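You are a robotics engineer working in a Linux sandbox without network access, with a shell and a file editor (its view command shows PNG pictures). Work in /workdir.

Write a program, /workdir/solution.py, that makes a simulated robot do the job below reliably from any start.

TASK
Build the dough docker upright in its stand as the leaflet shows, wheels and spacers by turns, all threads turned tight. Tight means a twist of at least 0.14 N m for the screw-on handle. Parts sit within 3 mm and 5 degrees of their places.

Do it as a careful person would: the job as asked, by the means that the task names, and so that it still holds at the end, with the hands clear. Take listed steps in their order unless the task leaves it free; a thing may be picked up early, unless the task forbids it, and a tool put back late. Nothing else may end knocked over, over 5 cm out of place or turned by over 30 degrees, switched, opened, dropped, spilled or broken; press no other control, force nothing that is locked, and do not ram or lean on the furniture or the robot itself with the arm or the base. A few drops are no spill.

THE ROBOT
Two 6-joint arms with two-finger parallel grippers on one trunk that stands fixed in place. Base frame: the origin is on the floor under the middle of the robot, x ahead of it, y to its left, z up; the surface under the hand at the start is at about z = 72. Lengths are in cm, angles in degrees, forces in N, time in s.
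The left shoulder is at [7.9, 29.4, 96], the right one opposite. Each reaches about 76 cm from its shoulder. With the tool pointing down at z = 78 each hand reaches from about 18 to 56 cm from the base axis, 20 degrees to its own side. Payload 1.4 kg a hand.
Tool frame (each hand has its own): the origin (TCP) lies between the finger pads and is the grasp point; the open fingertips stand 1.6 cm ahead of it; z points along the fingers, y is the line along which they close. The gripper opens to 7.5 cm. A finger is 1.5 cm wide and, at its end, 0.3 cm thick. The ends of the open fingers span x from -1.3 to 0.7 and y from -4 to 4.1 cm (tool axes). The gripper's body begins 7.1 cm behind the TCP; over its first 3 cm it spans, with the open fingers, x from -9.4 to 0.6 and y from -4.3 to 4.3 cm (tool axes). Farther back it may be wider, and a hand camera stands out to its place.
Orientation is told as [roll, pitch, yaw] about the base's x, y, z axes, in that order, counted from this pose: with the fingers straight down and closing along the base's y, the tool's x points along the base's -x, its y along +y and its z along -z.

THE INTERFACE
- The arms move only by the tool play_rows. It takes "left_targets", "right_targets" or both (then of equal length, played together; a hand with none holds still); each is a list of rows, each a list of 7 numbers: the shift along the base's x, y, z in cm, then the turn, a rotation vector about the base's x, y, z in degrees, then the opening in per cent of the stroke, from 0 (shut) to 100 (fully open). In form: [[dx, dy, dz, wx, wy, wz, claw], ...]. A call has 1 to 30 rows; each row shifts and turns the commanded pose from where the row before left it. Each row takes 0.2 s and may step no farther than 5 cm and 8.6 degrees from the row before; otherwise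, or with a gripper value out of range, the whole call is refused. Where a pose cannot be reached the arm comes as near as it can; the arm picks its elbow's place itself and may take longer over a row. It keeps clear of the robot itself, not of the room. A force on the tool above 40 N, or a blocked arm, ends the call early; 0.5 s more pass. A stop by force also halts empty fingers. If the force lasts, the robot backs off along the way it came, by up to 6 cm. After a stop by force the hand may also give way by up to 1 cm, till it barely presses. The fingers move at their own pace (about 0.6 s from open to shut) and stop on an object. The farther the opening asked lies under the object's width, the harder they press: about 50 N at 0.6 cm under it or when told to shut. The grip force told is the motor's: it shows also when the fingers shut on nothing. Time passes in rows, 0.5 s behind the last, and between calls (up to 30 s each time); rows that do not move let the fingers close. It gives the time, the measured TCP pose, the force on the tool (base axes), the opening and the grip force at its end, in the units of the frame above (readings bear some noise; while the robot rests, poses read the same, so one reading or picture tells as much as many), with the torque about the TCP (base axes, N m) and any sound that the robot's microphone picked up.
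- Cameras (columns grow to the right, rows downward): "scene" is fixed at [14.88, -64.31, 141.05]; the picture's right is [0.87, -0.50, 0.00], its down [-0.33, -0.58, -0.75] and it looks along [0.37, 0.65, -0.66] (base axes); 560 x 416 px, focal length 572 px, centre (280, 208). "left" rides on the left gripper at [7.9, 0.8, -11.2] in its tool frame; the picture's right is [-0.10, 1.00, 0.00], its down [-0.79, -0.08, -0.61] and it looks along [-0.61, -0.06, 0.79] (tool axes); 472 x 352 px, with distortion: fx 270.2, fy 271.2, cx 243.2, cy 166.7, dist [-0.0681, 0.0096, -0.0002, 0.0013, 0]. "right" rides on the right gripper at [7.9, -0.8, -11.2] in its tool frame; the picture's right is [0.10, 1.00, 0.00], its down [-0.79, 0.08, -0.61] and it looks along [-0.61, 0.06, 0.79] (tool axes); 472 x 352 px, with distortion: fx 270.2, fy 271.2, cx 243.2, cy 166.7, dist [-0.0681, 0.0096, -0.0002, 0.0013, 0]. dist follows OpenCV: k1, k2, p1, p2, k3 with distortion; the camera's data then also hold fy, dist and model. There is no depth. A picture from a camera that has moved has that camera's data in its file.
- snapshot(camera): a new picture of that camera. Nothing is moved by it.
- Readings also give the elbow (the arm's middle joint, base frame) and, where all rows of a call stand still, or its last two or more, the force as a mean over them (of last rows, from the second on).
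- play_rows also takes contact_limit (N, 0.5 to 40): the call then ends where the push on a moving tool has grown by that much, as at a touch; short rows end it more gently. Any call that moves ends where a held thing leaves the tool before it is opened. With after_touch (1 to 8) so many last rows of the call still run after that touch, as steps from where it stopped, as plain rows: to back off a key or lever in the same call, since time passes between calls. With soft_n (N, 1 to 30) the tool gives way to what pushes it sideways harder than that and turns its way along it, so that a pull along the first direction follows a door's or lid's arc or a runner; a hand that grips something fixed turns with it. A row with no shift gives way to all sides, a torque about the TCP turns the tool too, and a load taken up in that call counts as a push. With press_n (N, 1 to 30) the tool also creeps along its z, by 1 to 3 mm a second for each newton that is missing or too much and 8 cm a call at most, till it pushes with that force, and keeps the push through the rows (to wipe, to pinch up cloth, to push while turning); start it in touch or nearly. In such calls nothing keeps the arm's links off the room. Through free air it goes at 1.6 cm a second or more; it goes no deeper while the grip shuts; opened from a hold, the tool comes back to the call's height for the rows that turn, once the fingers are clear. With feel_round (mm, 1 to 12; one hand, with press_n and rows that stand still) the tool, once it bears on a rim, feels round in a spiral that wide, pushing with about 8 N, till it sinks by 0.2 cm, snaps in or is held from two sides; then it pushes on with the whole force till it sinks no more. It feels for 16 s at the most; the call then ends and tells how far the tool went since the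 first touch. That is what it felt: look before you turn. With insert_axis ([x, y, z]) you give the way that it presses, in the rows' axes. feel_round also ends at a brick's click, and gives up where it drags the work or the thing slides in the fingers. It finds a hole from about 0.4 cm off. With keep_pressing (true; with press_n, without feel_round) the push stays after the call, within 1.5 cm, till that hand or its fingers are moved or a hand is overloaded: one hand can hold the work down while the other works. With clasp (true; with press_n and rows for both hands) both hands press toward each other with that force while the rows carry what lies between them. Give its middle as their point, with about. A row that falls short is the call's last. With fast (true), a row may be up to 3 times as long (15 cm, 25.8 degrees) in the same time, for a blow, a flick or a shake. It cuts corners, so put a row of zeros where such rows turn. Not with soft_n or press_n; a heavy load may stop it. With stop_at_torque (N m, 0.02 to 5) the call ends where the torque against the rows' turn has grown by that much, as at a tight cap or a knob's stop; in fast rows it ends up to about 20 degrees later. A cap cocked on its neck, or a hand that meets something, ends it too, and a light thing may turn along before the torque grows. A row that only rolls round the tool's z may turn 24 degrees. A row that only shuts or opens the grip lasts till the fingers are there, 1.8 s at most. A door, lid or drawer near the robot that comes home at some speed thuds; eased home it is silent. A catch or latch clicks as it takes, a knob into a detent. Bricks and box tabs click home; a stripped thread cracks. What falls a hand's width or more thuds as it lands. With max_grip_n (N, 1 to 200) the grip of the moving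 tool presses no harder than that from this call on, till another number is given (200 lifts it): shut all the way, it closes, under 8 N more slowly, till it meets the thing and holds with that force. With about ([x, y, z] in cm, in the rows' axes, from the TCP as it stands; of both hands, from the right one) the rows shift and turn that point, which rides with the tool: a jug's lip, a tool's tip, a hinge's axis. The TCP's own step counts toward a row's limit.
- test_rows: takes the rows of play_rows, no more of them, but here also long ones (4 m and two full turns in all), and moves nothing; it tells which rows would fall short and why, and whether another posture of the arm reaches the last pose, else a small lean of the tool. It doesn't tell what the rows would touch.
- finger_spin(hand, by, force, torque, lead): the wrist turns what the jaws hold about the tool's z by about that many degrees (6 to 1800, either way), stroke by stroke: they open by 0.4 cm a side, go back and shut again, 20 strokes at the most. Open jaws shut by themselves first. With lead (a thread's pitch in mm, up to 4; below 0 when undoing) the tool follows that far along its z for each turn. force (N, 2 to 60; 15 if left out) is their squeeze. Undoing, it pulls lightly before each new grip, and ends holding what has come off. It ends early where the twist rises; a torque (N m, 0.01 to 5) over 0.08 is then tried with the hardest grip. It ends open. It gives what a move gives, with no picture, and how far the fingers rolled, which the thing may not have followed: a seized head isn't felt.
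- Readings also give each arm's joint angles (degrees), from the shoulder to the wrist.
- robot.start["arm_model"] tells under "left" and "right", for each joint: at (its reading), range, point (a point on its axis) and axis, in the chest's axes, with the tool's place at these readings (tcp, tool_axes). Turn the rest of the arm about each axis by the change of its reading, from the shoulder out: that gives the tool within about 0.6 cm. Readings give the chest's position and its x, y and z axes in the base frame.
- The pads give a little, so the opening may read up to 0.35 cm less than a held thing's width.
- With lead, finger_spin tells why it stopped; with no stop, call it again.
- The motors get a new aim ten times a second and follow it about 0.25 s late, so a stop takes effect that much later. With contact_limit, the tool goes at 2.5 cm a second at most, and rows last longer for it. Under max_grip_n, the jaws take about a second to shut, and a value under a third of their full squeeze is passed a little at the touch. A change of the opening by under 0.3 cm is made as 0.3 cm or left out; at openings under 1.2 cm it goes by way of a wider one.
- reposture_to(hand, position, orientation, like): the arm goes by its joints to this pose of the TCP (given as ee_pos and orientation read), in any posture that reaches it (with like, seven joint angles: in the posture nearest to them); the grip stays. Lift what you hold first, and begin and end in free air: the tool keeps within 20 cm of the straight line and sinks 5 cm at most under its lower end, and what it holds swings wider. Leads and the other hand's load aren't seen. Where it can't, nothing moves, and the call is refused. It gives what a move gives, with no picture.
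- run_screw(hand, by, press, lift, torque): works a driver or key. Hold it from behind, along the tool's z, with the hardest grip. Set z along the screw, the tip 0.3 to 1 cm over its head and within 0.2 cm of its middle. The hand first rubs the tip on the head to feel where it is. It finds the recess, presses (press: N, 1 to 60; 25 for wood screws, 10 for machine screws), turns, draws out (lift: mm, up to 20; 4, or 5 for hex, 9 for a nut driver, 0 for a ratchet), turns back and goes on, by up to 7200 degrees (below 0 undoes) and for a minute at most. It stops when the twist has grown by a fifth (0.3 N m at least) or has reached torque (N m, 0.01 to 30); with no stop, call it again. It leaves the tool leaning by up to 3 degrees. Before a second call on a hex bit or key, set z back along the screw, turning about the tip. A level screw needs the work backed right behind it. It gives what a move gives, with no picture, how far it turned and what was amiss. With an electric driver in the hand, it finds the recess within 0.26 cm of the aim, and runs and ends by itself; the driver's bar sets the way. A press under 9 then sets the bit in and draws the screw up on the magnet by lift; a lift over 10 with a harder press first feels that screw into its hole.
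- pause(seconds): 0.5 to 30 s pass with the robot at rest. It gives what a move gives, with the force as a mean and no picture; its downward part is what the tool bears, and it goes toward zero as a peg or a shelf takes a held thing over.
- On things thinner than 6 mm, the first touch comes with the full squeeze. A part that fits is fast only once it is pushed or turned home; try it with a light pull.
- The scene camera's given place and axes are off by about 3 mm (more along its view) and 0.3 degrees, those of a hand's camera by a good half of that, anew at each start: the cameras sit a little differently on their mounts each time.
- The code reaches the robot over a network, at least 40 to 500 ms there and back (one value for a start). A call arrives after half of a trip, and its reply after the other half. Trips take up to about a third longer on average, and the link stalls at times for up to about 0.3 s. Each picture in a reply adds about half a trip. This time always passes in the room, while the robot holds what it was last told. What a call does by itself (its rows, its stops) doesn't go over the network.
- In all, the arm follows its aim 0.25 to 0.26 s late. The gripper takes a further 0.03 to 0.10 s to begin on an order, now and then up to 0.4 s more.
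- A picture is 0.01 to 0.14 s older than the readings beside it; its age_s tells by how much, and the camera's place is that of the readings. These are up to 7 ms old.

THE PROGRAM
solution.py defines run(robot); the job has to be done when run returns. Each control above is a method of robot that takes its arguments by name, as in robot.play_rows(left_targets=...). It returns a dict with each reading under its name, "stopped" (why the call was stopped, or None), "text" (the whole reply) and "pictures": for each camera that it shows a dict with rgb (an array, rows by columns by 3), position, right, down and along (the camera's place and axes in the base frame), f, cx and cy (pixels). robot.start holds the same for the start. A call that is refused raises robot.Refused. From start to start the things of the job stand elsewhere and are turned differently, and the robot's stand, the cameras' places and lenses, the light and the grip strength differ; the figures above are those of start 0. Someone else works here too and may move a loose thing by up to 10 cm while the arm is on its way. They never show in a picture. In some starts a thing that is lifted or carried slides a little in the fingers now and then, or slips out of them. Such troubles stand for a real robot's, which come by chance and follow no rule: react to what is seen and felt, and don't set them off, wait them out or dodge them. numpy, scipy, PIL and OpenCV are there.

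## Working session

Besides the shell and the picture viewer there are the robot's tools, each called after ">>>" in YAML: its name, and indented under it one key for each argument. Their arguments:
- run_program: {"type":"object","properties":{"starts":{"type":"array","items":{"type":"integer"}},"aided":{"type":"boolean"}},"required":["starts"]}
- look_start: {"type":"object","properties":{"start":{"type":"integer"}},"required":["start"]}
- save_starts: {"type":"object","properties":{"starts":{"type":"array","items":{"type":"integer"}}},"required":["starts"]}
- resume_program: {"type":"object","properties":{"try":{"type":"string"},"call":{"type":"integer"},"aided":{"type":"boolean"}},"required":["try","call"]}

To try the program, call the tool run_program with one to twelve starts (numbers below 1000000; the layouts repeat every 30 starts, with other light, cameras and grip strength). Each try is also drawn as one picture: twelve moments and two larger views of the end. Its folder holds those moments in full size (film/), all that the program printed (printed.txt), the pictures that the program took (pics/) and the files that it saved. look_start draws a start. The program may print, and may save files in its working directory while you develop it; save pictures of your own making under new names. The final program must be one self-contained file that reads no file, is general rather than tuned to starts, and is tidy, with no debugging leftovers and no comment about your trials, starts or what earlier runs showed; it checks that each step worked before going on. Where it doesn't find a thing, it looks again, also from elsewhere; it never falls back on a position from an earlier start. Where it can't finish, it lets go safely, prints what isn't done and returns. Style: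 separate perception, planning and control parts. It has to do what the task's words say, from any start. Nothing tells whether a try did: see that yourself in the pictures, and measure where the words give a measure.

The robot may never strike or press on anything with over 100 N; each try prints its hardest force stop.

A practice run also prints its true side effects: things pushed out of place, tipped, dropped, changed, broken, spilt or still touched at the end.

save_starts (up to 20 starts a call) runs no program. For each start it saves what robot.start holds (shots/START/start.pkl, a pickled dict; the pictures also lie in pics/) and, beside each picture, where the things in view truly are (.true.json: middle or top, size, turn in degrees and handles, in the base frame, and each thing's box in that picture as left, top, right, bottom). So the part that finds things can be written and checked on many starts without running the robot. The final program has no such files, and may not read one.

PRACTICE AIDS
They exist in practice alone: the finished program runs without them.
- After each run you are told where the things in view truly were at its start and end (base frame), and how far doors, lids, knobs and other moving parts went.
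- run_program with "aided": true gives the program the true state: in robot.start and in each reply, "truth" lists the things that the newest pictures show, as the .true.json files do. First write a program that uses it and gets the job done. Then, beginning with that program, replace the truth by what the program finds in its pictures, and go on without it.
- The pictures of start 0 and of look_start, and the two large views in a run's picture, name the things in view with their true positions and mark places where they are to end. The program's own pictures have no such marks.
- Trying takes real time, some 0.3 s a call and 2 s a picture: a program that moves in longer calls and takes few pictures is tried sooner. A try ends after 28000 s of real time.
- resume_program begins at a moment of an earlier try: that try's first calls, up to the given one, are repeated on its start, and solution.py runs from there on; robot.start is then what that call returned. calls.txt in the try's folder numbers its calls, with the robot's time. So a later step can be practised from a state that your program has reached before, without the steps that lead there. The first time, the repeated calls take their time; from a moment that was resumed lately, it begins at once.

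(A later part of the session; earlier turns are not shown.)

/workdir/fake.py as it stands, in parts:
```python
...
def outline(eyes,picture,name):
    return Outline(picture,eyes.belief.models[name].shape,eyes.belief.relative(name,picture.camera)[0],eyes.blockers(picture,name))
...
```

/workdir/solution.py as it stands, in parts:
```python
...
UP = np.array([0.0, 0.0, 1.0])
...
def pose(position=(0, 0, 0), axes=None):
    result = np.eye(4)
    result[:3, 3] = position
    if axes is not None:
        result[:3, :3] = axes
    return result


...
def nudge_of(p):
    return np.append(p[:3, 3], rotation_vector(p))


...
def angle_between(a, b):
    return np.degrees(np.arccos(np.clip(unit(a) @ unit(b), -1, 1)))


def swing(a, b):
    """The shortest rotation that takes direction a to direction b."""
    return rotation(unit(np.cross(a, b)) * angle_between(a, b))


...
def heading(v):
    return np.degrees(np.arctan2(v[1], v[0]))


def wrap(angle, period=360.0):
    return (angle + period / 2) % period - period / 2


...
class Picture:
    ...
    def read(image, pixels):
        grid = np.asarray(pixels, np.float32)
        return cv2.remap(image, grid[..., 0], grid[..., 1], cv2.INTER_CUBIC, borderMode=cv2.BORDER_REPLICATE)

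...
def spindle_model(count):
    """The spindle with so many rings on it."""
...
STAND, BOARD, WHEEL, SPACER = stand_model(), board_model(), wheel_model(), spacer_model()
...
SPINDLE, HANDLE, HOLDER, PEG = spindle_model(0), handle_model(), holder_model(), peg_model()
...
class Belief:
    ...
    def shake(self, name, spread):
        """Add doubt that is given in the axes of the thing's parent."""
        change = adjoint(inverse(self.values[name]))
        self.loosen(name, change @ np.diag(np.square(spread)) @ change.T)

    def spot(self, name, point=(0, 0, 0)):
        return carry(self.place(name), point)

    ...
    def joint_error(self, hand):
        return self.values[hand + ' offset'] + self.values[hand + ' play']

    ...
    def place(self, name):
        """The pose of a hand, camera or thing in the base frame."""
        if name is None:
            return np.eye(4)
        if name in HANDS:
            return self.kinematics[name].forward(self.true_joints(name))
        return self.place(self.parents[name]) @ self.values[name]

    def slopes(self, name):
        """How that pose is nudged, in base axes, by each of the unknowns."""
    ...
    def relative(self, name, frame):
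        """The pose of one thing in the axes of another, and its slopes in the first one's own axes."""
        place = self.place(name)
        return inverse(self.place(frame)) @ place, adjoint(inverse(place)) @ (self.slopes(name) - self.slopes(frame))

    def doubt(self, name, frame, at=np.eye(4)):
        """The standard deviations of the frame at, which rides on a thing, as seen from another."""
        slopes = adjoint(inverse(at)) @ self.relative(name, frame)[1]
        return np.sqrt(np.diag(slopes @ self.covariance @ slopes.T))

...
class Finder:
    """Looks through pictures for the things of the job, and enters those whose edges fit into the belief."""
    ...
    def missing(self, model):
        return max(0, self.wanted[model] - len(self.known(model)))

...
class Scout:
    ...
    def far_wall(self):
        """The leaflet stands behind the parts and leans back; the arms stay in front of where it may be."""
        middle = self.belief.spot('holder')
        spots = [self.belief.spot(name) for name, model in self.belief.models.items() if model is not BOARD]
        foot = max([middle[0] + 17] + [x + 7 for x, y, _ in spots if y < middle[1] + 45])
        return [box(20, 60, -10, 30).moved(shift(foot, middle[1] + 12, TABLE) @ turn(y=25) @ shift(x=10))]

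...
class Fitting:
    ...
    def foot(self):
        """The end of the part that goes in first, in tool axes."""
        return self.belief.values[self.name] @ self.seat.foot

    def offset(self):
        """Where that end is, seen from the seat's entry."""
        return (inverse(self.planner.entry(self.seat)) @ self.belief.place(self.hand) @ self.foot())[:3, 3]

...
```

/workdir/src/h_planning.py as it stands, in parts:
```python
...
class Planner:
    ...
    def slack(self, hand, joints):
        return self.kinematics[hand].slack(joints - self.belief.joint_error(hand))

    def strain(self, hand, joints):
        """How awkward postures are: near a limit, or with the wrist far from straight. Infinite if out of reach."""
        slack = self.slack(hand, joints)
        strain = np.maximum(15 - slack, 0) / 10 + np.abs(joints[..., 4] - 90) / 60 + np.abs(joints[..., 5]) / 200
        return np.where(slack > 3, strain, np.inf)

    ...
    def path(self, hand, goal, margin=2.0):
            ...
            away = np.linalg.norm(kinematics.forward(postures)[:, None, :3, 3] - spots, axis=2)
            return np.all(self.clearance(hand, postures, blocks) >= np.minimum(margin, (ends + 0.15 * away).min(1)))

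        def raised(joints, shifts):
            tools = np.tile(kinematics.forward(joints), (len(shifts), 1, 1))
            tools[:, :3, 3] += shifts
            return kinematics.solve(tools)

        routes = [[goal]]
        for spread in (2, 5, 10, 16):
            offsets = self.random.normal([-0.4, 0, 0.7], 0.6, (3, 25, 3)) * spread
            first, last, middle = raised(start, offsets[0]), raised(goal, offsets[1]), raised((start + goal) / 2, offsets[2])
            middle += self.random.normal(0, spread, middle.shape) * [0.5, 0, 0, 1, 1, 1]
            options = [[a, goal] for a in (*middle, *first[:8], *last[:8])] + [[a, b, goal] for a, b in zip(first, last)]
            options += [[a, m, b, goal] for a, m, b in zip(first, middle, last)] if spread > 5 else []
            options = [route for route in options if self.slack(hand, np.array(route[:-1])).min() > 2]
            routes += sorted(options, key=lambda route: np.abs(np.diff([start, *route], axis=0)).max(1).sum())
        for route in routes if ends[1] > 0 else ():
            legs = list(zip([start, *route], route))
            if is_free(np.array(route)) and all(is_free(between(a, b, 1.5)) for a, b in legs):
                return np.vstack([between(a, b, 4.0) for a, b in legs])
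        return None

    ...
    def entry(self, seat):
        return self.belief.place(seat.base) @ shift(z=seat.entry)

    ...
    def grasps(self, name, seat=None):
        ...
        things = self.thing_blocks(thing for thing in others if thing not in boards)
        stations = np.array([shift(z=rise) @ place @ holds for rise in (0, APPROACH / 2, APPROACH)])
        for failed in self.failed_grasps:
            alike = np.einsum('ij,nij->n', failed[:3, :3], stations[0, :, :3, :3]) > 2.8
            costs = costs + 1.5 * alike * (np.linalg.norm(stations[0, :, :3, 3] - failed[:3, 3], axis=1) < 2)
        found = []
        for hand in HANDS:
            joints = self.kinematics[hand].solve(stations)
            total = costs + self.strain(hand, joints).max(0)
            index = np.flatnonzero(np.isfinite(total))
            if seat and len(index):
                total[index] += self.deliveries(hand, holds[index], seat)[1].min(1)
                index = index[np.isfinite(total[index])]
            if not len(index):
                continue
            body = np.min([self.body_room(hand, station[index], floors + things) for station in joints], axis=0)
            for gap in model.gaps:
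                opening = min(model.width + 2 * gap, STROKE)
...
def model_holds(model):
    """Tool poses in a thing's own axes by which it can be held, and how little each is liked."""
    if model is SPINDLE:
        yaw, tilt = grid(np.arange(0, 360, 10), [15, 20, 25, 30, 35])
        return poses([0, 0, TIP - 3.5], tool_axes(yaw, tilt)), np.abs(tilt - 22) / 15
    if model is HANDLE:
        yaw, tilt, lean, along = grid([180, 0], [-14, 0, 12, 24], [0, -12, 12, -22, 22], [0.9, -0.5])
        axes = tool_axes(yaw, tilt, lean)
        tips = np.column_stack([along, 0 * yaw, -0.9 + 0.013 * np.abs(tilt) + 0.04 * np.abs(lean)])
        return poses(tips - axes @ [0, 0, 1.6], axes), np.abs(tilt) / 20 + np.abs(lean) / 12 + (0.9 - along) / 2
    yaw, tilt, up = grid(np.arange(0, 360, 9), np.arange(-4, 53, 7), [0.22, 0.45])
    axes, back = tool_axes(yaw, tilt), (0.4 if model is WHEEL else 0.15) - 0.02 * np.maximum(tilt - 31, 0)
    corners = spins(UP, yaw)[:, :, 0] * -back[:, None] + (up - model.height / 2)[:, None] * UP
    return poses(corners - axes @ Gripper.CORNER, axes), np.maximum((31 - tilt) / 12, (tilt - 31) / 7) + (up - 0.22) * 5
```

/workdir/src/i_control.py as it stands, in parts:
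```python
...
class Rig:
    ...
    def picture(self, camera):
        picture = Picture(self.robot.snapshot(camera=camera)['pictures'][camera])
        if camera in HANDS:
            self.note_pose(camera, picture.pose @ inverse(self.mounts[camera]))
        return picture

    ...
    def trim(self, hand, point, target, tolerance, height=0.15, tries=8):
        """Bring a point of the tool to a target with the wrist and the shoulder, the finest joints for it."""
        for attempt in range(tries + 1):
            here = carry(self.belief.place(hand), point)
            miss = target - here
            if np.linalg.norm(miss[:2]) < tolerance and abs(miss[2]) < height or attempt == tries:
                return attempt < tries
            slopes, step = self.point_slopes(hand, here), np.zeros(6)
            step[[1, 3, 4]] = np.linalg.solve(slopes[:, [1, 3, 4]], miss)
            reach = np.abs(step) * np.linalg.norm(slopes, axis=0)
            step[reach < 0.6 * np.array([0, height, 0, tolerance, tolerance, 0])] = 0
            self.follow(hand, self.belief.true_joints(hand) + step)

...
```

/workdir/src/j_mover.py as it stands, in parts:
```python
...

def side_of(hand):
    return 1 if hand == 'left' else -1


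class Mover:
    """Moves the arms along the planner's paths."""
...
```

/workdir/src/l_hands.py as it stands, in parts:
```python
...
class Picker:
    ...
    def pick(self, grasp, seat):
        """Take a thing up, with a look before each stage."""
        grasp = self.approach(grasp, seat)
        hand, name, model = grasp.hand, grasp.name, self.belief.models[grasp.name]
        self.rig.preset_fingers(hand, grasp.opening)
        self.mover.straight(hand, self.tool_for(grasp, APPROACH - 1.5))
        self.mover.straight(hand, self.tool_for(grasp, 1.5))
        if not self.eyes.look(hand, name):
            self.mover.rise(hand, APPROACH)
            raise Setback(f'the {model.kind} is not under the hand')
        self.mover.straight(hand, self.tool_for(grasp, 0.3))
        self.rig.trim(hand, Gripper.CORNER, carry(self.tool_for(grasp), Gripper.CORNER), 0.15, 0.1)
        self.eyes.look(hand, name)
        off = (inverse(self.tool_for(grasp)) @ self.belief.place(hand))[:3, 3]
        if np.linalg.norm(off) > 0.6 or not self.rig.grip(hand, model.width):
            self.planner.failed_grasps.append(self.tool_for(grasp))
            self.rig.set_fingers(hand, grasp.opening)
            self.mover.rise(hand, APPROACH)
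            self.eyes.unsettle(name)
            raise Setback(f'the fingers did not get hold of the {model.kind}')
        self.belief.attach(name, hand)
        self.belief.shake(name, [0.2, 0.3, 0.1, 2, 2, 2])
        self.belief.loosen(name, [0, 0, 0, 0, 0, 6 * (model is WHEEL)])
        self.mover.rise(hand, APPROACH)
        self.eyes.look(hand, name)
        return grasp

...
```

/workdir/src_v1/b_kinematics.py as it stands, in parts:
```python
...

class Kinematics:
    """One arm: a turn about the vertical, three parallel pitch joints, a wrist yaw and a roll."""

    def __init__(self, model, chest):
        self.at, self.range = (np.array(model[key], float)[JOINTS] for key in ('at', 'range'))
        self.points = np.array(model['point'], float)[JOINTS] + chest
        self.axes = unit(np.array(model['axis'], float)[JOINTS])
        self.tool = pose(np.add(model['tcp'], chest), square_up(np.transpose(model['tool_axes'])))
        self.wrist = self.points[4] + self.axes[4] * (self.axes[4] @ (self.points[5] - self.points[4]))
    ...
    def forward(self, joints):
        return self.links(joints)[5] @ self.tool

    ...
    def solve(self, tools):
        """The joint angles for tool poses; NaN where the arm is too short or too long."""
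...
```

```bash
cd /workdir && python3 - <<'EOF'
def sub(path, old, new, count=1):
    s=open(path).read(); assert old in s,(path,old); open(path,'w').write(s.replace(old,new,count))
f='src/h_planning.py'
s=open(f).read()
a=s.index("        def raised(joints, shifts):"); b=s.index("        for route in routes if ends[1] > 0 else ():")
s=s[:a]+'''        routes = [[goal]]
        for spread in (3, 6, 11, 18, 28):
            lifts = self.random.normal([0, -0.9, 0.2, -0.2, 0, 0], [0.4, 0.6, 0.8, 0.9, 0.6, 0.6], (3, 25, 6)) * spread
            first, middle, last = lifts + np.array([start, (start + goal) / 2, goal])[:, None]
            options = [[a, goal] for a in (*middle, *first[:8], *last[:8])] + [[a, b, goal] for a, b in zip(first, last)]
            options += [[a, m, b, goal] for a, m, b in zip(first, middle, last)] if spread > 6 else []
            options = [route for route in options if self.slack(hand, np.array(route[:-1])).min() > 2]
            routes += sorted(options, key=lambda route: np.abs(np.diff([start, *route], axis=0)).max(1).sum())
'''+s[b:]
s=s.replace("total = costs + self.strain(hand, joints).max(0)\n","total = costs + self.strain(hand, joints).max(0) + max(0, -side_of(hand) * place[1, 3]) / 20\n")
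open(f,'w').write(s)
sub('src/j_mover.py','''def side_of(hand):
    return 1 if hand == 'left' else -1


''','')
sub('src/b_kinematics.py','''class Kinematics:''','''def side_of(hand):
    return 1 if hand == 'left' else -1


class Kinematics:''')
sub('src/i_control.py','''        """Bring a point of the tool to a target with the wrist and the shoulder, the finest joints for it."""''','''        """Bring a point of the tool to a target with three joints, the finest that can move it every way."""''')
sub('src/i_control.py','''            step[[1, 3, 4]] = np.linalg.solve(slopes[:, [1, 3, 4]], miss)
            reach = np.abs(step) * np.linalg.norm(slopes, axis=0)
            step[reach < 0.6 * np.array([0, height, 0, tolerance, tolerance, 0])] = 0
''','''            joints = max(([1, 3, 4], [1, 2, 4], [0, 1, 4], [0, 1, 2]), key=lambda three: min(np.linalg.norm(slopes[:, three], -2), 0.13))
            step[joints] = np.linalg.solve(slopes[:, joints], miss)
            reach = np.abs(step) * np.linalg.norm(slopes, axis=0)
            step[reach < 0.6 * np.where(np.arange(6) == 1, height, tolerance)] = 0
''')
sub('src/l_hands.py','''        self.belief.shake(name, [0.2, 0.3, 0.1, 2, 2, 2])
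''','''        if model is HANDLE:
            lying = self.belief.values[name]
            self.belief.values[name] = pose(lying[:3, 3], swing(lying[:3, 1], [0, np.sign(lying[1, 1]), 0]) @ lying[:3, :3])
        self.belief.shake(name, [0.2, 0.3, 0.1, 2, 2, 2])
''')
EOF
cat > devkit.py <<'EOF'


# ---------------------------------------------------------------- development kit
import io,pickle,sys,time,base64,zlib,traceback
np.set_printoptions(precision=2,suppress=True,linewidth=220)
LOGF=open('log.txt','w'); PICS=[]; DEV=dict(calls=0,truth=None,t=0,pic=None)
def log(*a): print('%4d %6.1f'%(DEV['calls'],DEV['t']),*a,file=LOGF,flush=True)
_print=print
def say(*a): _print('[%d]'%DEV['calls'],*a); log('SAY',*a)
class Tap:
    def __init__(self,robot): self.robot,self.start,self.Refused=robot,robot.start,robot.Refused
    def __getattr__(self,name):
        def call(**k):
            r=getattr(self.robot,name)(**k); DEV['calls']+=1; DEV['t']=r.get('time_s',DEV['t'])
            if r.get('truth'): DEV['truth']=r['truth'] if isinstance(r['truth'],list) else r['truth']['things']
            if name=='snapshot': DEV['pic']=r['pictures'][k['camera']]
            for l in r['text'].split('\n'):
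                if name!='snapshot' and l.strip() and not l.startswith(('left_','right_','chest','time_s','left joints','right joints','truth')):
                    (log if 'torque grew' in l else say)('TEXT',l[:200])
            return r
        return call
def after(cls,name,fn):
    f=getattr(cls,name)
    def g(self,*a,**k):
        r=f(self,*a,**k); fn(self,r,*a,**k); return r
    setattr(cls,name,g)
def before(cls,name,fn):
    f=getattr(cls,name)
    def g(self,*a,**k):
        fn(self,*a,**k); return f(self,*a,**k)
    setattr(cls,name,g)
NAMED={'STAND':STAND,'BOARD':BOARD,'WHEEL':WHEEL,'SPACER':SPACER,'SPINDLE':SPINDLE,'HANDLE':HANDLE,'HOLDER':HOLDER,'PEG':PEG}
def plain(B):
    return dict(d={k:v for k,v in B.__dict__.items() if k not in('kinematics','models')},
        models={n:next((k for k,v in NAMED.items() if v is m),None) or sum(s.material in('red',None) for s in m.shape.solids) for n,m in B.models.items()})
def unplain(B,st):
    B.__dict__.update(st['d']); B.models={n:NAMED[k] if k in NAMED else spindle_model(k) for n,k in st['models'].items()}
def _snap(self,picture,camera):
    picture.n=DEV['calls']; picture.marks=[]; st=plain(self.belief); st['d']['covariance']=np.float32(st['d']['covariance'])
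    data={k:v for k,v in DEV['pic'].items() if k!='rgb'}
    PICS.append(dict(n=picture.n,camera=camera,data=data,openings=dict(self.rig.openings),belief=pickle.dumps(st),marks=picture.marks,truth=DEV['truth']))
after(Eyes,'snap',_snap)
LAST=[]
after(Eyes,'match',lambda self,m,*a:LAST.append(m))
before(Eyes,'sight',lambda *a:LAST.clear())
def _sight(self,s,picture,name):
    m=max(LAST,key=lambda m:m.score)
    if m.outline.length>=25:
        log('   see',picture.camera[:-7],name,'ok' if s.seen else 'GONE' if s.gone else 'NO','/'.join('%.2f'%x.support for x in LAST),'len %d share %.2f surp %.0f'%(m.outline.length,m.outline.share,m.surprise),m.nudge)
        picture.marks.append((name,np.float16(m.outline.pixels),s.seen))
after(Eyes,'sight',_sight)
after(Finder,'examine',lambda self,score,picture,model,point,angle:score>.45 and log('   find',model.kind,point,'%.2f'%score,'ok' if score>=self.SURE[model] else 'NO'))
def _follow(self,r,hand,postures,**k):
    if len(postures):
        e=self.belief.place(hand)[:3,3]-self.kinematics[hand].forward(np.reshape(postures,(-1,6))[-1])[:3,3]
        log('  go',sys._getframe(2).f_code.co_name,hand,self.belief.spot(hand),'miss',e,'F',np.array(self.reading[hand+'_contact_force']),'Tz',self.reading[hand+'_wrist_torque'][2],'w',self.openings[hand])
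after(Rig,'follow',_follow)
after(Rig,'grip',lambda self,r,hand,w:log('  grip',hand,r,self.openings[hand]))
after(Mover,'visit',lambda self,r,hand,*a:r or log('  NOVISIT',hand,sys._getframe(2).f_code.co_name))
def true_of(word):
    return ' '.join('%s y%d t%d'%(x['centre'],x['yaw'],x['tilt']) for x in DEV['truth'] or () if x['name'].endswith(word))
before(Picker,'pick',lambda self,g,seat:log('PICK',g.name,g.hand,'cost %.2f'%g.cost,self.belief.spot(g.name),'slope %.0f'%angle_between(UP,self.belief.place(g.name)[:3,2]),'tilt %.0f'%angle_between(-UP,g.hold[:3,2]),'relay'*(not seat)))
after(Picker,'pick',lambda self,g,*a:log('HELD',g.name,nudge_of(self.belief.values[g.name]@g.hold),self.belief.joint_error(g.hand)))
after(Fitting,'watch',lambda self,r,**k:log(' OFF',sys._getframe(2).f_code.co_name,self.offset(),'tilt %.1f'%angle_between(self.planner.entry(self.seat)[:3,2],(self.belief.place(self.hand)@self.foot())[:3,2]),
    'yaw %.1f'%wrap(heading(self.belief.relative(self.name,self.seat.base)[0][:3,0]),90),self.belief.doubt(self.name,self.seat.base,self.seat.foot)[:3]))
for cls,name in((Scout,'survey'),(Scout,'views'),(Picker,'lay_down'),(Fitting,'present'),(Fitting,'engage'),(Job,'fell_into_place'),(Job,'shows'),(Screwing,'undo'),(Screwing,'resists')):
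    before(cls,name,lambda self,*a,name=name:log(name.upper(),*[getattr(x,'kind',x) for x in a if isinstance(x,(str,Model))]))
after(Screwing,'tighten',lambda self,r,*a:log('TIGHTEN',r,self.strokes))
after(Scout,'survey',lambda self,r:log('MISSING',{m.kind:self.finder.missing(m) for m in Finder.COUNT if self.finder.missing(m)}))
def save(job,model):
    r=job.rig; name=lambda m:next(k for k,v in NAMED.items() if v is m)
    st=dict(B=plain(job.belief),rig={k:getattr(r,k) for k in('aim','openings','claw','sag','bands','mounts','grips')},start=DEV['start'],calls=DEV['calls'],count=job.count,parts=len(job.parts),
        wanted={name(m):n for m,n in job.finder.wanted.items()},failed=job.planner.failed_grasps)
    pickle.dump(st,open('state_%d.pkl'%DEV['calls'],'wb')); log('STEP',model.kind,job.count)
before(Job,'persist',save)
_Job=Job
def Job(robot):
    if not STATE:
        DEV['start']={k:v for k,v in robot.start.items() if k!='truth'}; DEV['start']['pictures']={c:{**d,'rgb':np.zeros((4,4,3))} for c,d in robot.start['pictures'].items()}
        return _Job(robot)
    now=robot.start; DEV['start']=robot.start=STATE['start']; DEV['calls']=STATE['calls']; job=_Job(robot); r=job.rig; robot.start=now
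    for k,v in STATE['rig'].items(): getattr(r,k).update(v)
    unplain(job.belief,STATE['B']); job.count=STATE['count']; job.parts=job.parts[-STATE['parts']:]
    job.finder.wanted={NAMED[k]:n for k,n in STATE['wanted'].items()}; job.planner.failed_grasps=STATE['failed']; job.planner.keep_out=job.scout.far_wall()
    return job
_run=run
def run(robot):
    global print
    print=lambda *a,**k:_print(*a,**k) if k else say(*a)
    try: _run(Tap(robot))
    except Exception: say(traceback.format_exc()[-900:])
    finally: pickle.dump((DEV['start'],PICS),open('pics.pkl','wb')); say('END t',DEV['t'],'cpu %.0f'%time.process_time())
EOF
cat > mk.sh <<'EOF'
#!/bin/sh
# usage: mk.sh [state.pkl] [extra.py] -> solution.py = sources + devkit
cd /workdir; (cat src/*.py devkit.py
if [ -n "$1" ]; then python3 -c "import base64,zlib,sys;print('STATE=pickle.loads(zlib.decompress(base64.b64decode(%r)))'%base64.b64encode(zlib.compress(open('$1','rb').read())))"; else echo STATE=None; fi
if [ -n "$2" ]; then cat $2; fi) > solution.py; python3 -c "import ast;ast.parse(open('solution.py').read())"
EOF
(timeout 560 python3 fake.py 0 1 2 3 4 5 6 7 8 9 10 11 12 13 14 > a.txt 2>&1 & timeout 560 python3 fake.py 15 16 17 18 19 20 21 22 23 24 25 26 27 28 29 > b.txt 2>&1; wait); cat a.txt b.txt | uniq -c | cut -c5-260 | sed -E 's/ (whe|spa|spi):[lr][01]\.[0-9]//g'
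```

```text
  1 0 S10 han:r1.6 calls 319 pics 171 t 731 19s
  1 1 S10 han:r1.4 LAY han:r1.4 calls 331 pics 177 t 749 17s
  1 2 S11 han:r2.8 calls 320 pics 171 t 749 22s
  1 3 S10 han:l5.6 calls 318 pics 170 t 741 18s
  1 4 S10 han:r0.1 LAY han:r2.5 calls 332 pics 176 t 749 18s
  1 5 S10 han:r2.5 calls 320 pics 171 t 752 24s
  1 6 S10 spa:r3.7 han:r3.6 calls 319 pics 170 t 744 22s
  1 7 S10 han:r2.1 calls 320 pics 170 t 743 20s
  1 8 S10 spa:l3.2 han:r2.1 calls 320 pics 170 t 744 21s
  1 9 S10 han:r3.4 calls 321 pics 170 t 752 22s
  1 10 S10 han:r0.1 LAY han:r5.8 calls 332 pics 176 t 767 18s
  1 11 S10 spa:r2.0 han:r0.2 LAY han:r2.6 calls 333 pics 178 t 770 18s
  1 12 S10 han:r2.9 calls 321 pics 171 t 743 21s
  1 13 S10 han:r0.1 LAY han:r3.0 calls 331 pics 176 t 760 21s
  1 14 S10 spa:r5.9 han:r3.3 calls 320 pics 170 t 736 19s
  1 15 S10 han:r2.6 calls 320 pics 170 t 734 22s
  1 16 S10 spa:l2.0 han:r2.5 calls 319 pics 170 t 742 32s
  1 17 S10 spa:l2.0 han:r4.1 calls 319 pics 171 t 738 22s
  1 18 S10 han:r2.5 calls 320 pics 170 t 738 23s
  1 19 S10 han:r1.8 calls 319 pics 170 t 737 16s
  1 20 S10 whe:l2.1 han:r2.0 calls 320 pics 170 t 735 15s
  1 21 S11 han:r1.5 calls 321 pics 172 t 749 20s
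  1 22 S10 han:r2.2 calls 320 pics 170 t 742 23s
  1 23 S10 han:r1.9 calls 321 pics 170 t 751 23s
  1 24 S10 han:r2.7 calls 320 pics 170 t 720 20s
  1 25 S10 han:l3.2 calls 320 pics 171 t 744 15s
  1 26 S10 han:r2.0 calls 320 pics 170 t 744 17s
  1 27 S10 spa:r2.8 han:r2.8 calls 319 pics 170 t 725 17s
  1 28 S10 han:r4.3 calls 319 pics 171 t 733 19s
  1 29 S10 han:r0.1 LAY han:r2.0 calls 333 pics 177 t 757 15s
```

```bash
cd /workdir && ./mk.sh
```

```text
(no output)
```

>>> run_program:
  starts: [1,3,6,14]
  aided: true

```text
start 1: the program ran to its end; ended at 1409 s after 953 calls; force stops 0; side effects: none; picture: runs/021_start1/film.png
truly, at the start (base frame, cm): docker stand middle [41.4, 3.4, 74.6], turned -78.0 degrees; docker spindle middle [46.7, -30.6, 83.9], turned -87.0 degrees; spiked wheel middle [40.0, 23.8, 73.9], turned 118.0 degrees; red spacer middle [58.2, -31.2, 73.5], turned 153.0 degrees; spiked wheel middle [43.9, 35.7, 73.9], turned 113.0 degrees; red spacer middle [35.5, -10.9, 73.5], turned 60.0 degrees; spiked wheel middle [62.6, 36.9, 73.9], turned -70.0 degrees; red spacer middle [35.8, -23.5, 73.5], turned -30.0 degrees; spiked wheel middle [53.8, 31.6, 73.9], turned -56.0 degrees; red spacer middle [53.5, -26.8, 73.5], turned 121.0 degrees; spiked wheel middle [48.4, 21.3, 73.9], turned -6.0 degrees; screw-on handle middle [59.0, -12.0, 74.2], turned -21.0 degrees; docker parts board middle [44.4, -23.7, 73.7], turned -87.0 degrees; spiked wheel board middle [50.1, 30.1, 72.5], turned -98.0 degrees; docker leaflet middle [78.8, -18.5, 85.3], turned -92.0 degrees
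truly, at the end (base frame, cm): docker stand middle [41.4, 3.4, 74.6], turned -78.0 degrees; docker spindle middle [41.4, 3.4, 84.1], turned -79.0 degrees; spiked wheel middle [41.4, 3.4, 81.5], turned 86.0 degrees; red spacer middle [41.4, 3.4, 85.7], turned -163.0 degrees; spiked wheel middle [41.4, 3.4, 89.8], turned 64.0 degrees; red spacer middle [41.4, 3.4, 88.4], turned 64.0 degrees; spiked wheel middle [41.4, 3.4, 92.6], turned -132.0 degrees; red spacer middle [41.4, 3.4, 91.2], turned -5.0 degrees; spiked wheel middle [41.4, 3.3, 84.3], turned -99.0 degrees; red spacer middle [41.4, 3.4, 82.9], turned 151.0 degrees; spiked wheel middle [41.4, 3.3, 87.0], turned -31.0 degrees; screw-on handle middle [41.4, 3.4, 97.5], turned -89.0 degrees; docker parts board middle [44.4, -23.7, 73.7], turned -87.0 degrees; spiked wheel board middle [50.1, 30.1, 72.5], turned -98.0 degrees; red towel middle [49.9, 60.2, 74.2], its own corners [[45.6, 49.7, 74.6], [58.8, 53.7, 72.3], [50.9, 56.4, 78.0], [40.0, 70.9, 72.3]], 19% lying open
[191] the spindle does not go onto its seat.
[271] the spindle does not go onto its seat.
[953] END t 1408.7 cpu 131

start 3: the program ran to its end; ended at 1291 s after 880 calls; force stops 0; side effects: none; picture: runs/021_start3/film.png
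truly, at the start (base frame, cm): docker stand middle [37.9, -0.2, 74.6], turned 177.0 degrees; docker spindle middle [34.7, -33.6, 83.9], turned -89.0 degrees; spiked wheel middle [28.9, 14.2, 73.5], turned 105.0 degrees; red spacer middle [40.7, -36.7, 73.5], turned 33.0 degrees; spiked wheel middle [27.3, 29.8, 73.9], turned -152.0 degrees; red spacer middle [28.7, -20.8, 73.5], turned -165.0 degrees; spiked wheel middle [48.4, 33.4, 73.9], turned -92.0 degrees; spiked wheel middle [40.5, 31.3, 73.9], turned -147.0 degrees; red spacer middle [43.7, -29.1, 73.5], turned 74.0 degrees; spiked wheel middle [37.7, 18.4, 73.9], turned 37.0 degrees; screw-on handle middle [45.0, -16.7, 74.2], turned -65.0 degrees; docker parts board middle [32.6, -26.7, 73.7], turned -89.0 degrees; spiked wheel board middle [35.5, 29.0, 72.5], turned -90.0 degrees; docker leaflet middle [64.6, -20.7, 85.3], turned -92.0 degrees
truly, at the end (base frame, cm): docker stand middle [37.9, -0.2, 74.6], turned 177.0 degrees; docker spindle middle [37.8, -0.1, 84.1], turned -4.0 degrees; spiked wheel middle [37.9, -0.1, 89.8], turned 129.0 degrees; red spacer middle [37.9, -0.2, 82.9], turned 75.0 degrees; spiked wheel middle [37.9, -0.1, 92.6], turned 86.0 degrees; red spacer middle [37.9, -0.1, 88.4], turned -60.0 degrees; spiked wheel middle [37.9, -0.2, 87.0], turned -144.0 degrees; red spacer middle [37.9, -0.1, 91.2], turned 32.0 degrees; spiked wheel middle [37.9, -0.1, 84.3], turned 162.0 degrees; red spacer middle [37.9, -0.1, 85.7], turned 112.0 degrees; spiked wheel middle [37.9, -0.2, 81.5], turned 21.0 degrees; screw-on handle middle [37.9, -0.1, 97.5], turned -94.0 degrees; docker parts board middle [32.6, -26.8, 73.7], turned -89.0 degrees; spiked wheel board middle [35.6, 29.0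, 72.5], turned -90.0 degrees; red towel middle [39.9, 55.2, 74.2], its own corners [[35.6, 44.7, 74.6], [48.8, 48.7, 72.3], [40.9, 51.4, 78.0], [30.0, 66.0, 72.3]], 19% lying open; docker leaflet middle [64.6, -20.7, 85.3], turned -92.0 degrees
[440] TEXT right hand out of reach, approached as far as the arm can: row 14 (row 14: the arm would meet the robot's body; short by 1.3 cm and 4.0 degrees)
[440] there is no free way to the spacer.
[624] the spacer does not go onto its seat.
[880] END t 1291.3 cpu 91

start 6: the program ran to its end; ended at 714 s after 598 calls; force stops 0; side effects: dk spindle is still touched; picture: runs/021_start6/film.png
truly, at the start (base frame, cm): docker stand middle [32.4, -11.3, 74.6], turned -62.0 degrees; docker spindle middle [36.4, -48.0, 83.9], turned -84.0 degrees; spiked wheel middle [25.4, 8.7, 73.9], turned 50.0 degrees; spiked wheel middle [28.5, 17.6, 73.9], turned 94.0 degrees; red spacer middle [21.1, -32.6, 73.5], turned -19.0 degrees; spiked wheel middle [46.2, 26.1, 73.9], turned -58.0 degrees; red spacer middle [25.2, -38.6, 73.5], turned -93.0 degrees; spiked wheel middle [37.6, 21.3, 73.9], turned -160.0 degrees; red spacer middle [45.7, -40.0, 73.5], turned -36.0 degrees; spiked wheel middle [44.1, 7.9, 73.9], turned 48.0 degrees; screw-on handle middle [36.5, -29.6, 74.2], turned -90.0 degrees; docker parts board middle [33.7, -41.2, 73.7], turned -84.0 degrees; spiked wheel board middle [35.2, 16.9, 72.5], turned -86.0 degrees; docker leaflet middle [65.2, -29.2, 85.3], turned -98.0 degrees
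truly, at the end (base frame, cm): docker stand middle [32.4, -11.3, 74.6], turned -62.0 degrees; docker spindle middle [28.8, -33.4, 93.8], turned -80.0 degrees; spiked wheel middle [25.4, 8.7, 73.9], turned 50.0 degrees; red spacer middle [47.9, -48.0, 73.5], turned -63.0 degrees; spiked wheel middle [28.5, 17.6, 73.9], turned 94.0 degrees; red spacer middle [21.1, -32.6, 73.5], turned -19.0 degrees; spiked wheel middle [46.2, 26.1, 73.9], turned -58.0 degrees; red spacer middle [25.2, -38.6, 73.5], turned -93.0 degrees; spiked wheel middle [37.6, 21.3, 73.9], turned -160.0 degrees; red spacer middle [45.7, -40.0, 73.5], turned -36.0 degrees; spiked wheel middle [44.1, 7.9, 73.9], turned 48.0 degrees; screw-on handle middle [36.5, -29.6, 74.2], turned -103.0 degrees; docker parts board middle [33.7, -41.2, 73.7], turned -84.0 degrees; red towel middle [39.9, 45.2, 74.2], its own corners [[35.6, 34.7, 74.6], [48.8, 38.7, 72.3], [40.9, 41.4, 78.0], [30.0, 56.0, 72.3]], 19% lying open; spiked wheel board middle [35.2, 16.9, 72.5], turned -86.0 degrees; docker leaflet middle [65.2, -29.2, 85.3], turned -98.0 degrees
[128] the spindle does not go onto its seat.
[213] the spindle does not go onto its seat.
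[278] the spindle does not go onto its seat.
[351] the spindle does not go onto its seat.
[450] the spindle does not go onto its seat.
[505] the spindle does not go onto its seat.
[596] the spindle does not go onto its seat.
[596] Not done: the spindle could not be fitted. Still to fit: spindle, wheel, spacer, wheel, spacer, wheel, spacer, wheel, spacer, wheel, handle.
[598] END t 713.9 cpu 47

start 14: the program ran to its end; ended at 1806 s after 1003 calls; force stops 0; side effects: none; picture: runs/021_start14/film.png
truly, at the start (base frame, cm): docker stand middle [35.7, -5.8, 74.6], turned -177.0 degrees; docker spindle middle [36.9, -35.5, 83.9], turned -90.0 degrees; spiked wheel middle [26.9, 14.4, 73.5], turned 104.0 degrees; red spacer middle [45.1, -39.0, 73.5], turned 176.0 degrees; spiked wheel middle [25.5, 29.9, 73.9], turned 51.0 degrees; red spacer middle [22.2, -16.6, 73.5], turned 108.0 degrees; spiked wheel middle [52.5, 39.5, 73.6], turned -94.0 degrees; red spacer middle [26.5, -28.5, 73.5], turned 4.0 degrees; spiked wheel middle [35.6, 31.1, 73.9], turned -167.0 degrees; red spacer middle [48.3, -31.0, 73.5], turned 14.0 degrees; spiked wheel middle [45.0, 21.1, 73.9], turned 169.0 degrees; screw-on handle middle [30.9, -29.7, 74.2], turned 129.0 degrees; docker parts board middle [34.9, -28.5, 73.7], turned -90.0 degrees; spiked wheel board middle [35.5, 29.0, 72.5], turned -90.0 degrees; docker leaflet middle [67.0, -19.9, 85.3], turned -96.0 degrees
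truly, at the end (base frame, cm): docker stand middle [35.7, -5.8, 74.6], turned -177.0 degrees; docker spindle middle [35.7, -5.8, 84.1], turned 2.0 degrees; spiked wheel middle [35.7, -5.8, 84.3], turned 116.0 degrees; red spacer middle [35.7, -5.9, 85.7], turned -145.0 degrees; spiked wheel middle [35.7, -5.8, 89.8], turned 85.0 degrees; red spacer middle [35.7, -5.8, 88.4], turned 47.0 degrees; spiked wheel middle [35.7, -5.8, 92.6], turned -142.0 degrees; red spacer middle [35.7, -5.8, 91.2], turned 149.0 degrees; spiked wheel middle [35.7, -5.8, 87.0], turned 132.0 degrees; red spacer middle [35.7, -5.9, 82.9], turned 60.0 degrees; spiked wheel middle [35.7, -5.9, 81.5], turned 143.0 degrees; screw-on handle middle [35.7, -5.8, 97.5], turned -100.0 degrees; spiked wheel board middle [35.5, 29.0, 72.5], turned -90.0 degrees; docker parts board middle [35.0, -28.6, 73.7], turned -90.0 degrees; red towel middle [39.9, 55.2, 74.2], its own corners [[35.6, 44.7, 74.6], [48.8, 48.7, 72.3], [40.9, 51.4, 78.0], [30.0, 66.0, 72.3]], 19% lying open; docker leaflet middle [67.0, -19.9, 85.3], turned -96.0 degrees
[165] the spindle does not go onto its seat.
[572] TEXT left hand out of reach, approached as far as the arm can: row 29 (row 29: the arm would meet the robot's body; short by 1.8 cm and 3.0 degrees)
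[572] there is no free way to the spacer.
[726] the spacer and its seat cannot be seen together.
[735] the spacer and its seat cannot be seen together.
[1003] END t 1805.3 cpu 156
```

```bash
cd /workdir && for s in 1 3 6 14; do d=runs/021_start$s; ls -l --time-style=+%H:%M $d/pics | awk 'NR==2{print $6} END{print $6,NR}' | tr '\n' ' '; ls -l --time-style=+%H:%M $d/log.txt $d/pics.pkl| awk '{print $5,$6}' | tr '\n' ' '; echo; done; ls runs/021_start6/pics | head -4; awk '$1>=30 && $1<=100' runs/021_start6/log.txt | grep -v "see right.*\(spacer\|wheel\|board\|handle\)" | cut -c1-170 | sed -n '1,130p' | grep -v "go trim" 
```

```text
00:00 00:00 545 151707 01:47 23908461 01:47 
00:00 00:00 517 132302 01:49 22854957 01:49 
00:00 00:00 311 97321 01:13 12795643 01:13 
00:00 00:00 573 151434 01:56 23519625 01:56 
000_left.json
000_left.png
000_right.json
000_right.png
  30   69.9   go visit right [ 29.87 -32.94 100.99] miss [-0.13  0.06 -0.01] F [-3.4 -0.2 -1.9] Tz 0.06 w 7.5
  30   69.9 MISSING {}
  30   69.9 STEP spindle 0
  30   69.9 VIEWS spindle
  30   69.9 PICK spindle right cost 0.59 [ 36.25 -47.68  73.  ] slope 0 tilt 20 
  31   73.1   go visit left [ 22.85  49.93 100.97] miss [-0.14 -0.07 -0.02] F [-1.9 -2.4 -1.6] Tz 0.03 w 7.5
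  32   75.8   go visit right [ 36.33 -47.71  96.13] miss [-0.   -0.02 -0.12] F [-2.   1.4  0.3] Tz 0.0 w 5.0
  33   75.8    see right spindle ok 0.83 len 365 share 0.53 surp 6 [-0.06  0.11 -0.04 -0.29  0.1   1.71]
  34   78.1   go straight right [ 36.21 -47.54  94.56] miss [-0.04  0.07 -0.19] F [ 0.5  0.4 -0.7] Tz -0.05 w 5.0
  35   79.3   go straight right [ 36.38 -47.68  92.91] miss [ 0.13 -0.07  0.16] F [-0.9 -1.   2.2] Tz 0.01 w 5.0
  36   79.3    see right spindle ok 0.87 len 560 share 0.71 surp 2 [-0.17  0.1   0.07 -0.08  0.17  2.04]
  37   80.9   go straight right [ 36.28 -47.5   91.52] miss [ 0.03  0.07 -0.04] F [-0.4  0.   1.5] Tz -0.05 w 5.0
  39   82.0    see right spindle ok 0.84 len 567 share 0.84 surp 9 [-0.1   0.17  0.21  0.13  0.51  0.2 ]
  40   83.9   grip right True 0.89
  41   85.6   go straight right [ 36.02 -47.29  95.77] miss [-0.28  0.27 -0.39] F [ 0.3 -0.3 -4.3] Tz -0.03 w 0.89
  42   85.6    see right spindle ok 0.82 len 465 share 0.65 surp 2 [-0.01 -0.04 -0.11  0.12  0.72 -0.35]
  42   85.6 HELD spindle [-0.19  0.02  0.02  0.38  0.35  0.55] [ 0.61 -0.15  0.11  1.76 -0.66  1.29]
  42   85.6 PRESENT
  43   90.7   go visit right [ 31.19 -10.68  98.18] miss [-0.16 -0.05 -0.12] F [ 3.5  1.9 -0.1] Tz 0.07 w 0.89
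  44   90.7    see right spindle ok 0.83 len 462 share 0.64 surp 2 [ 0.03 -0.02 -0.1   0.06  0.28 -1.12]
  44   90.7    see right stand ok 0.97 len 87 share 0.09 surp 0 [-0.07 -0.12  0.06 -0.15  0.02 -0.16]
  45   97.0   go visit left [32.4  -3.47 81.01] miss [-0.22 -0.01 -0.06] F [ 0.7 -0.4  2.2] Tz 0.03 w 7.5
  46   97.0    see left stand ok 0.77/0.78 len 691 share 0.93 surp 8 [-0.32  0.32  0.36 -1.06  0.35 -0.1 ]
  46   97.0    see left spindle ok 0.76/0.82 len 167 share 0.24 surp 2 [ 0.47  0.31  0.2  -0.27 -2.49  1.04]
  46   97.0 ENGAGE
  47   99.0   go straight right [ 31.64 -10.77  95.69] miss [-0.   -0.01 -0.  ] F [0.3 0.3 1.7] Tz -0.05 w 0.89
  52  103.1    see left stand ok 0.79 len 646 share 0.87 surp 5 [-0.05  0.04 -0.02 -0.54 -0.16  0.15]
  52  103.1    see left spindle ok 0.81 len 280 share 0.42 surp 2 [-0.28 -0.1  -0.14 -0.88  0.93  2.03]
  52  103.1  OFF align [-0.04  0.03  0.35] tilt 0.6 yaw 2.1 [0.07 0.07 0.04]
  61  112.0    see left stand ok 0.81 len 646 share 0.87 surp 4 [-0.08  0.03 -0.01 -0.36 -0.13  0.16]
  61  112.0    see left spindle ok 0.81 len 274 share 0.42 surp 1 [-0.07  0.04  0.03 -0.18  0.34 -0.1 ]
  61  112.0  OFF align [0.03 0.11 0.4 ] tilt 0.7 yaw 2.2 [0.06 0.06 0.04]
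  70  120.9    see left stand ok 0.81 len 643 share 0.87 surp 2 [-0.05  0.05 -0.03 -0.19 -0.13  0.08]
  70  120.9    see left spindle ok 0.80 len 272 share 0.41 surp 1 [-0.03 -0.12 -0.03 -0.3   0.17  0.42]
  70  120.9  OFF align [ 0.   -0.34  0.35] tilt 0.7 yaw 2.7 [0.06 0.06 0.03]
  79  130.0    see left stand ok 0.77 len 646 share 0.87 surp 1 [-0.02  0.05  0.   -0.19 -0.05  0.08]
  79  130.0    see left spindle ok 0.80 len 291 share 0.43 surp 0 [-0.06  0.04 -0.   -0.13  0.17  0.05]
  79  130.0  OFF align [ 0.11 -0.26  0.32] tilt 0.8 yaw 2.8 [0.06 0.06 0.03]
  82  132.7    see left stand ok 0.78 len 649 share 0.87 surp 2 [-0.02  0.02  0.01 -0.22 -0.09  0.11]
  82  132.7    see left spindle ok 0.81 len 301 share 0.44 surp 0 [-0.01  0.    0.   -0.1   0.07 -0.02]
  82  132.7  OFF align [ 0.09 -0.2   0.3 ] tilt 0.9 yaw 2.8 [0.05 0.05 0.03]
  83  135.1   go lower right [ 31.74 -10.55  95.09] miss [0.03 0.07 0.46] F [-3.1 -1.1  0.2] Tz -0.02 w 0.89
  84  135.1    see left stand ok 0.78 len 628 share 0.84 surp 1 [-0.03  0.03 -0.01 -0.08 -0.02  0.16]
  84  135.1    see left spindle ok 0.77 len 264 share 0.40 surp 1 [ 0.13  0.05 -0.    0.08 -0.35  0.04]
  84  135.1  OFF engage [ 0.12 -0.09 -0.1 ] tilt 1.4 yaw 2.8 [0.07 0.07 0.04]
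  85  136.7   go straight right [ 31.52 -11.11  96.1 ] miss [ 0.02 -0.04 -0.09] F [ 2.8  3.3 -0.3] Tz 0.02 w 0.89
  86  136.7    see left stand ok 0.77 len 679 share 0.91 surp 1 [ 0.    0.01  0.02 -0.16 -0.05  0.14]
  86  136.7    see left spindle ok 0.84 len 209 share 0.30 surp 1 [-0.09  0.09 -0.03 -0.08  0.17 -0.15]
  86  136.7  OFF engage [-0.1   0.11  0.86] tilt 0.5 yaw 0.0 [0.08 0.09 0.04]
  87  138.3   go straight right [ 31.5  -11.23  95.86] miss [-0.01 -0.14  0.17] F [ 3.4  3.1 -0.4] Tz -0.01 w 0.89
  94  144.5    see left stand ok 0.78 len 652 share 0.88 surp 1 [-0.02  0.04  0.   -0.18 -0.05 -0.03]
  94  144.5    see left spindle ok 0.87 len 218 share 0.31 surp 1 [-0.02 -0.13  0.01 -0.27 -0.06 -0.68]
  94  144.5  OFF align [-0.08 -0.31  0.5 ] tilt 0.5 yaw -0.4 [0.08 0.1  0.05]
  99  149.2    see left stand ok 0.77 len 652 share 0.88 surp 1 [-0.02  0.03  0.01 -0.12 -0.05  0.02]
  99  149.2    see left spindle ok 0.90 len 219 share 0.31 surp 1 [-0.02  0.08 -0.04  0.03  0.08 -0.36]
  99  149.2  OFF align [ 0.09 -0.28  0.46] tilt 0.6 yaw -0.8 [0.08 0.09 0.04]
 100  151.6   go lower right [ 31.71 -11.02  95.16] miss [0.07 0.11 0.52] F [-0.4 -0.2  4.7] Tz 0.02 w 0.89
```

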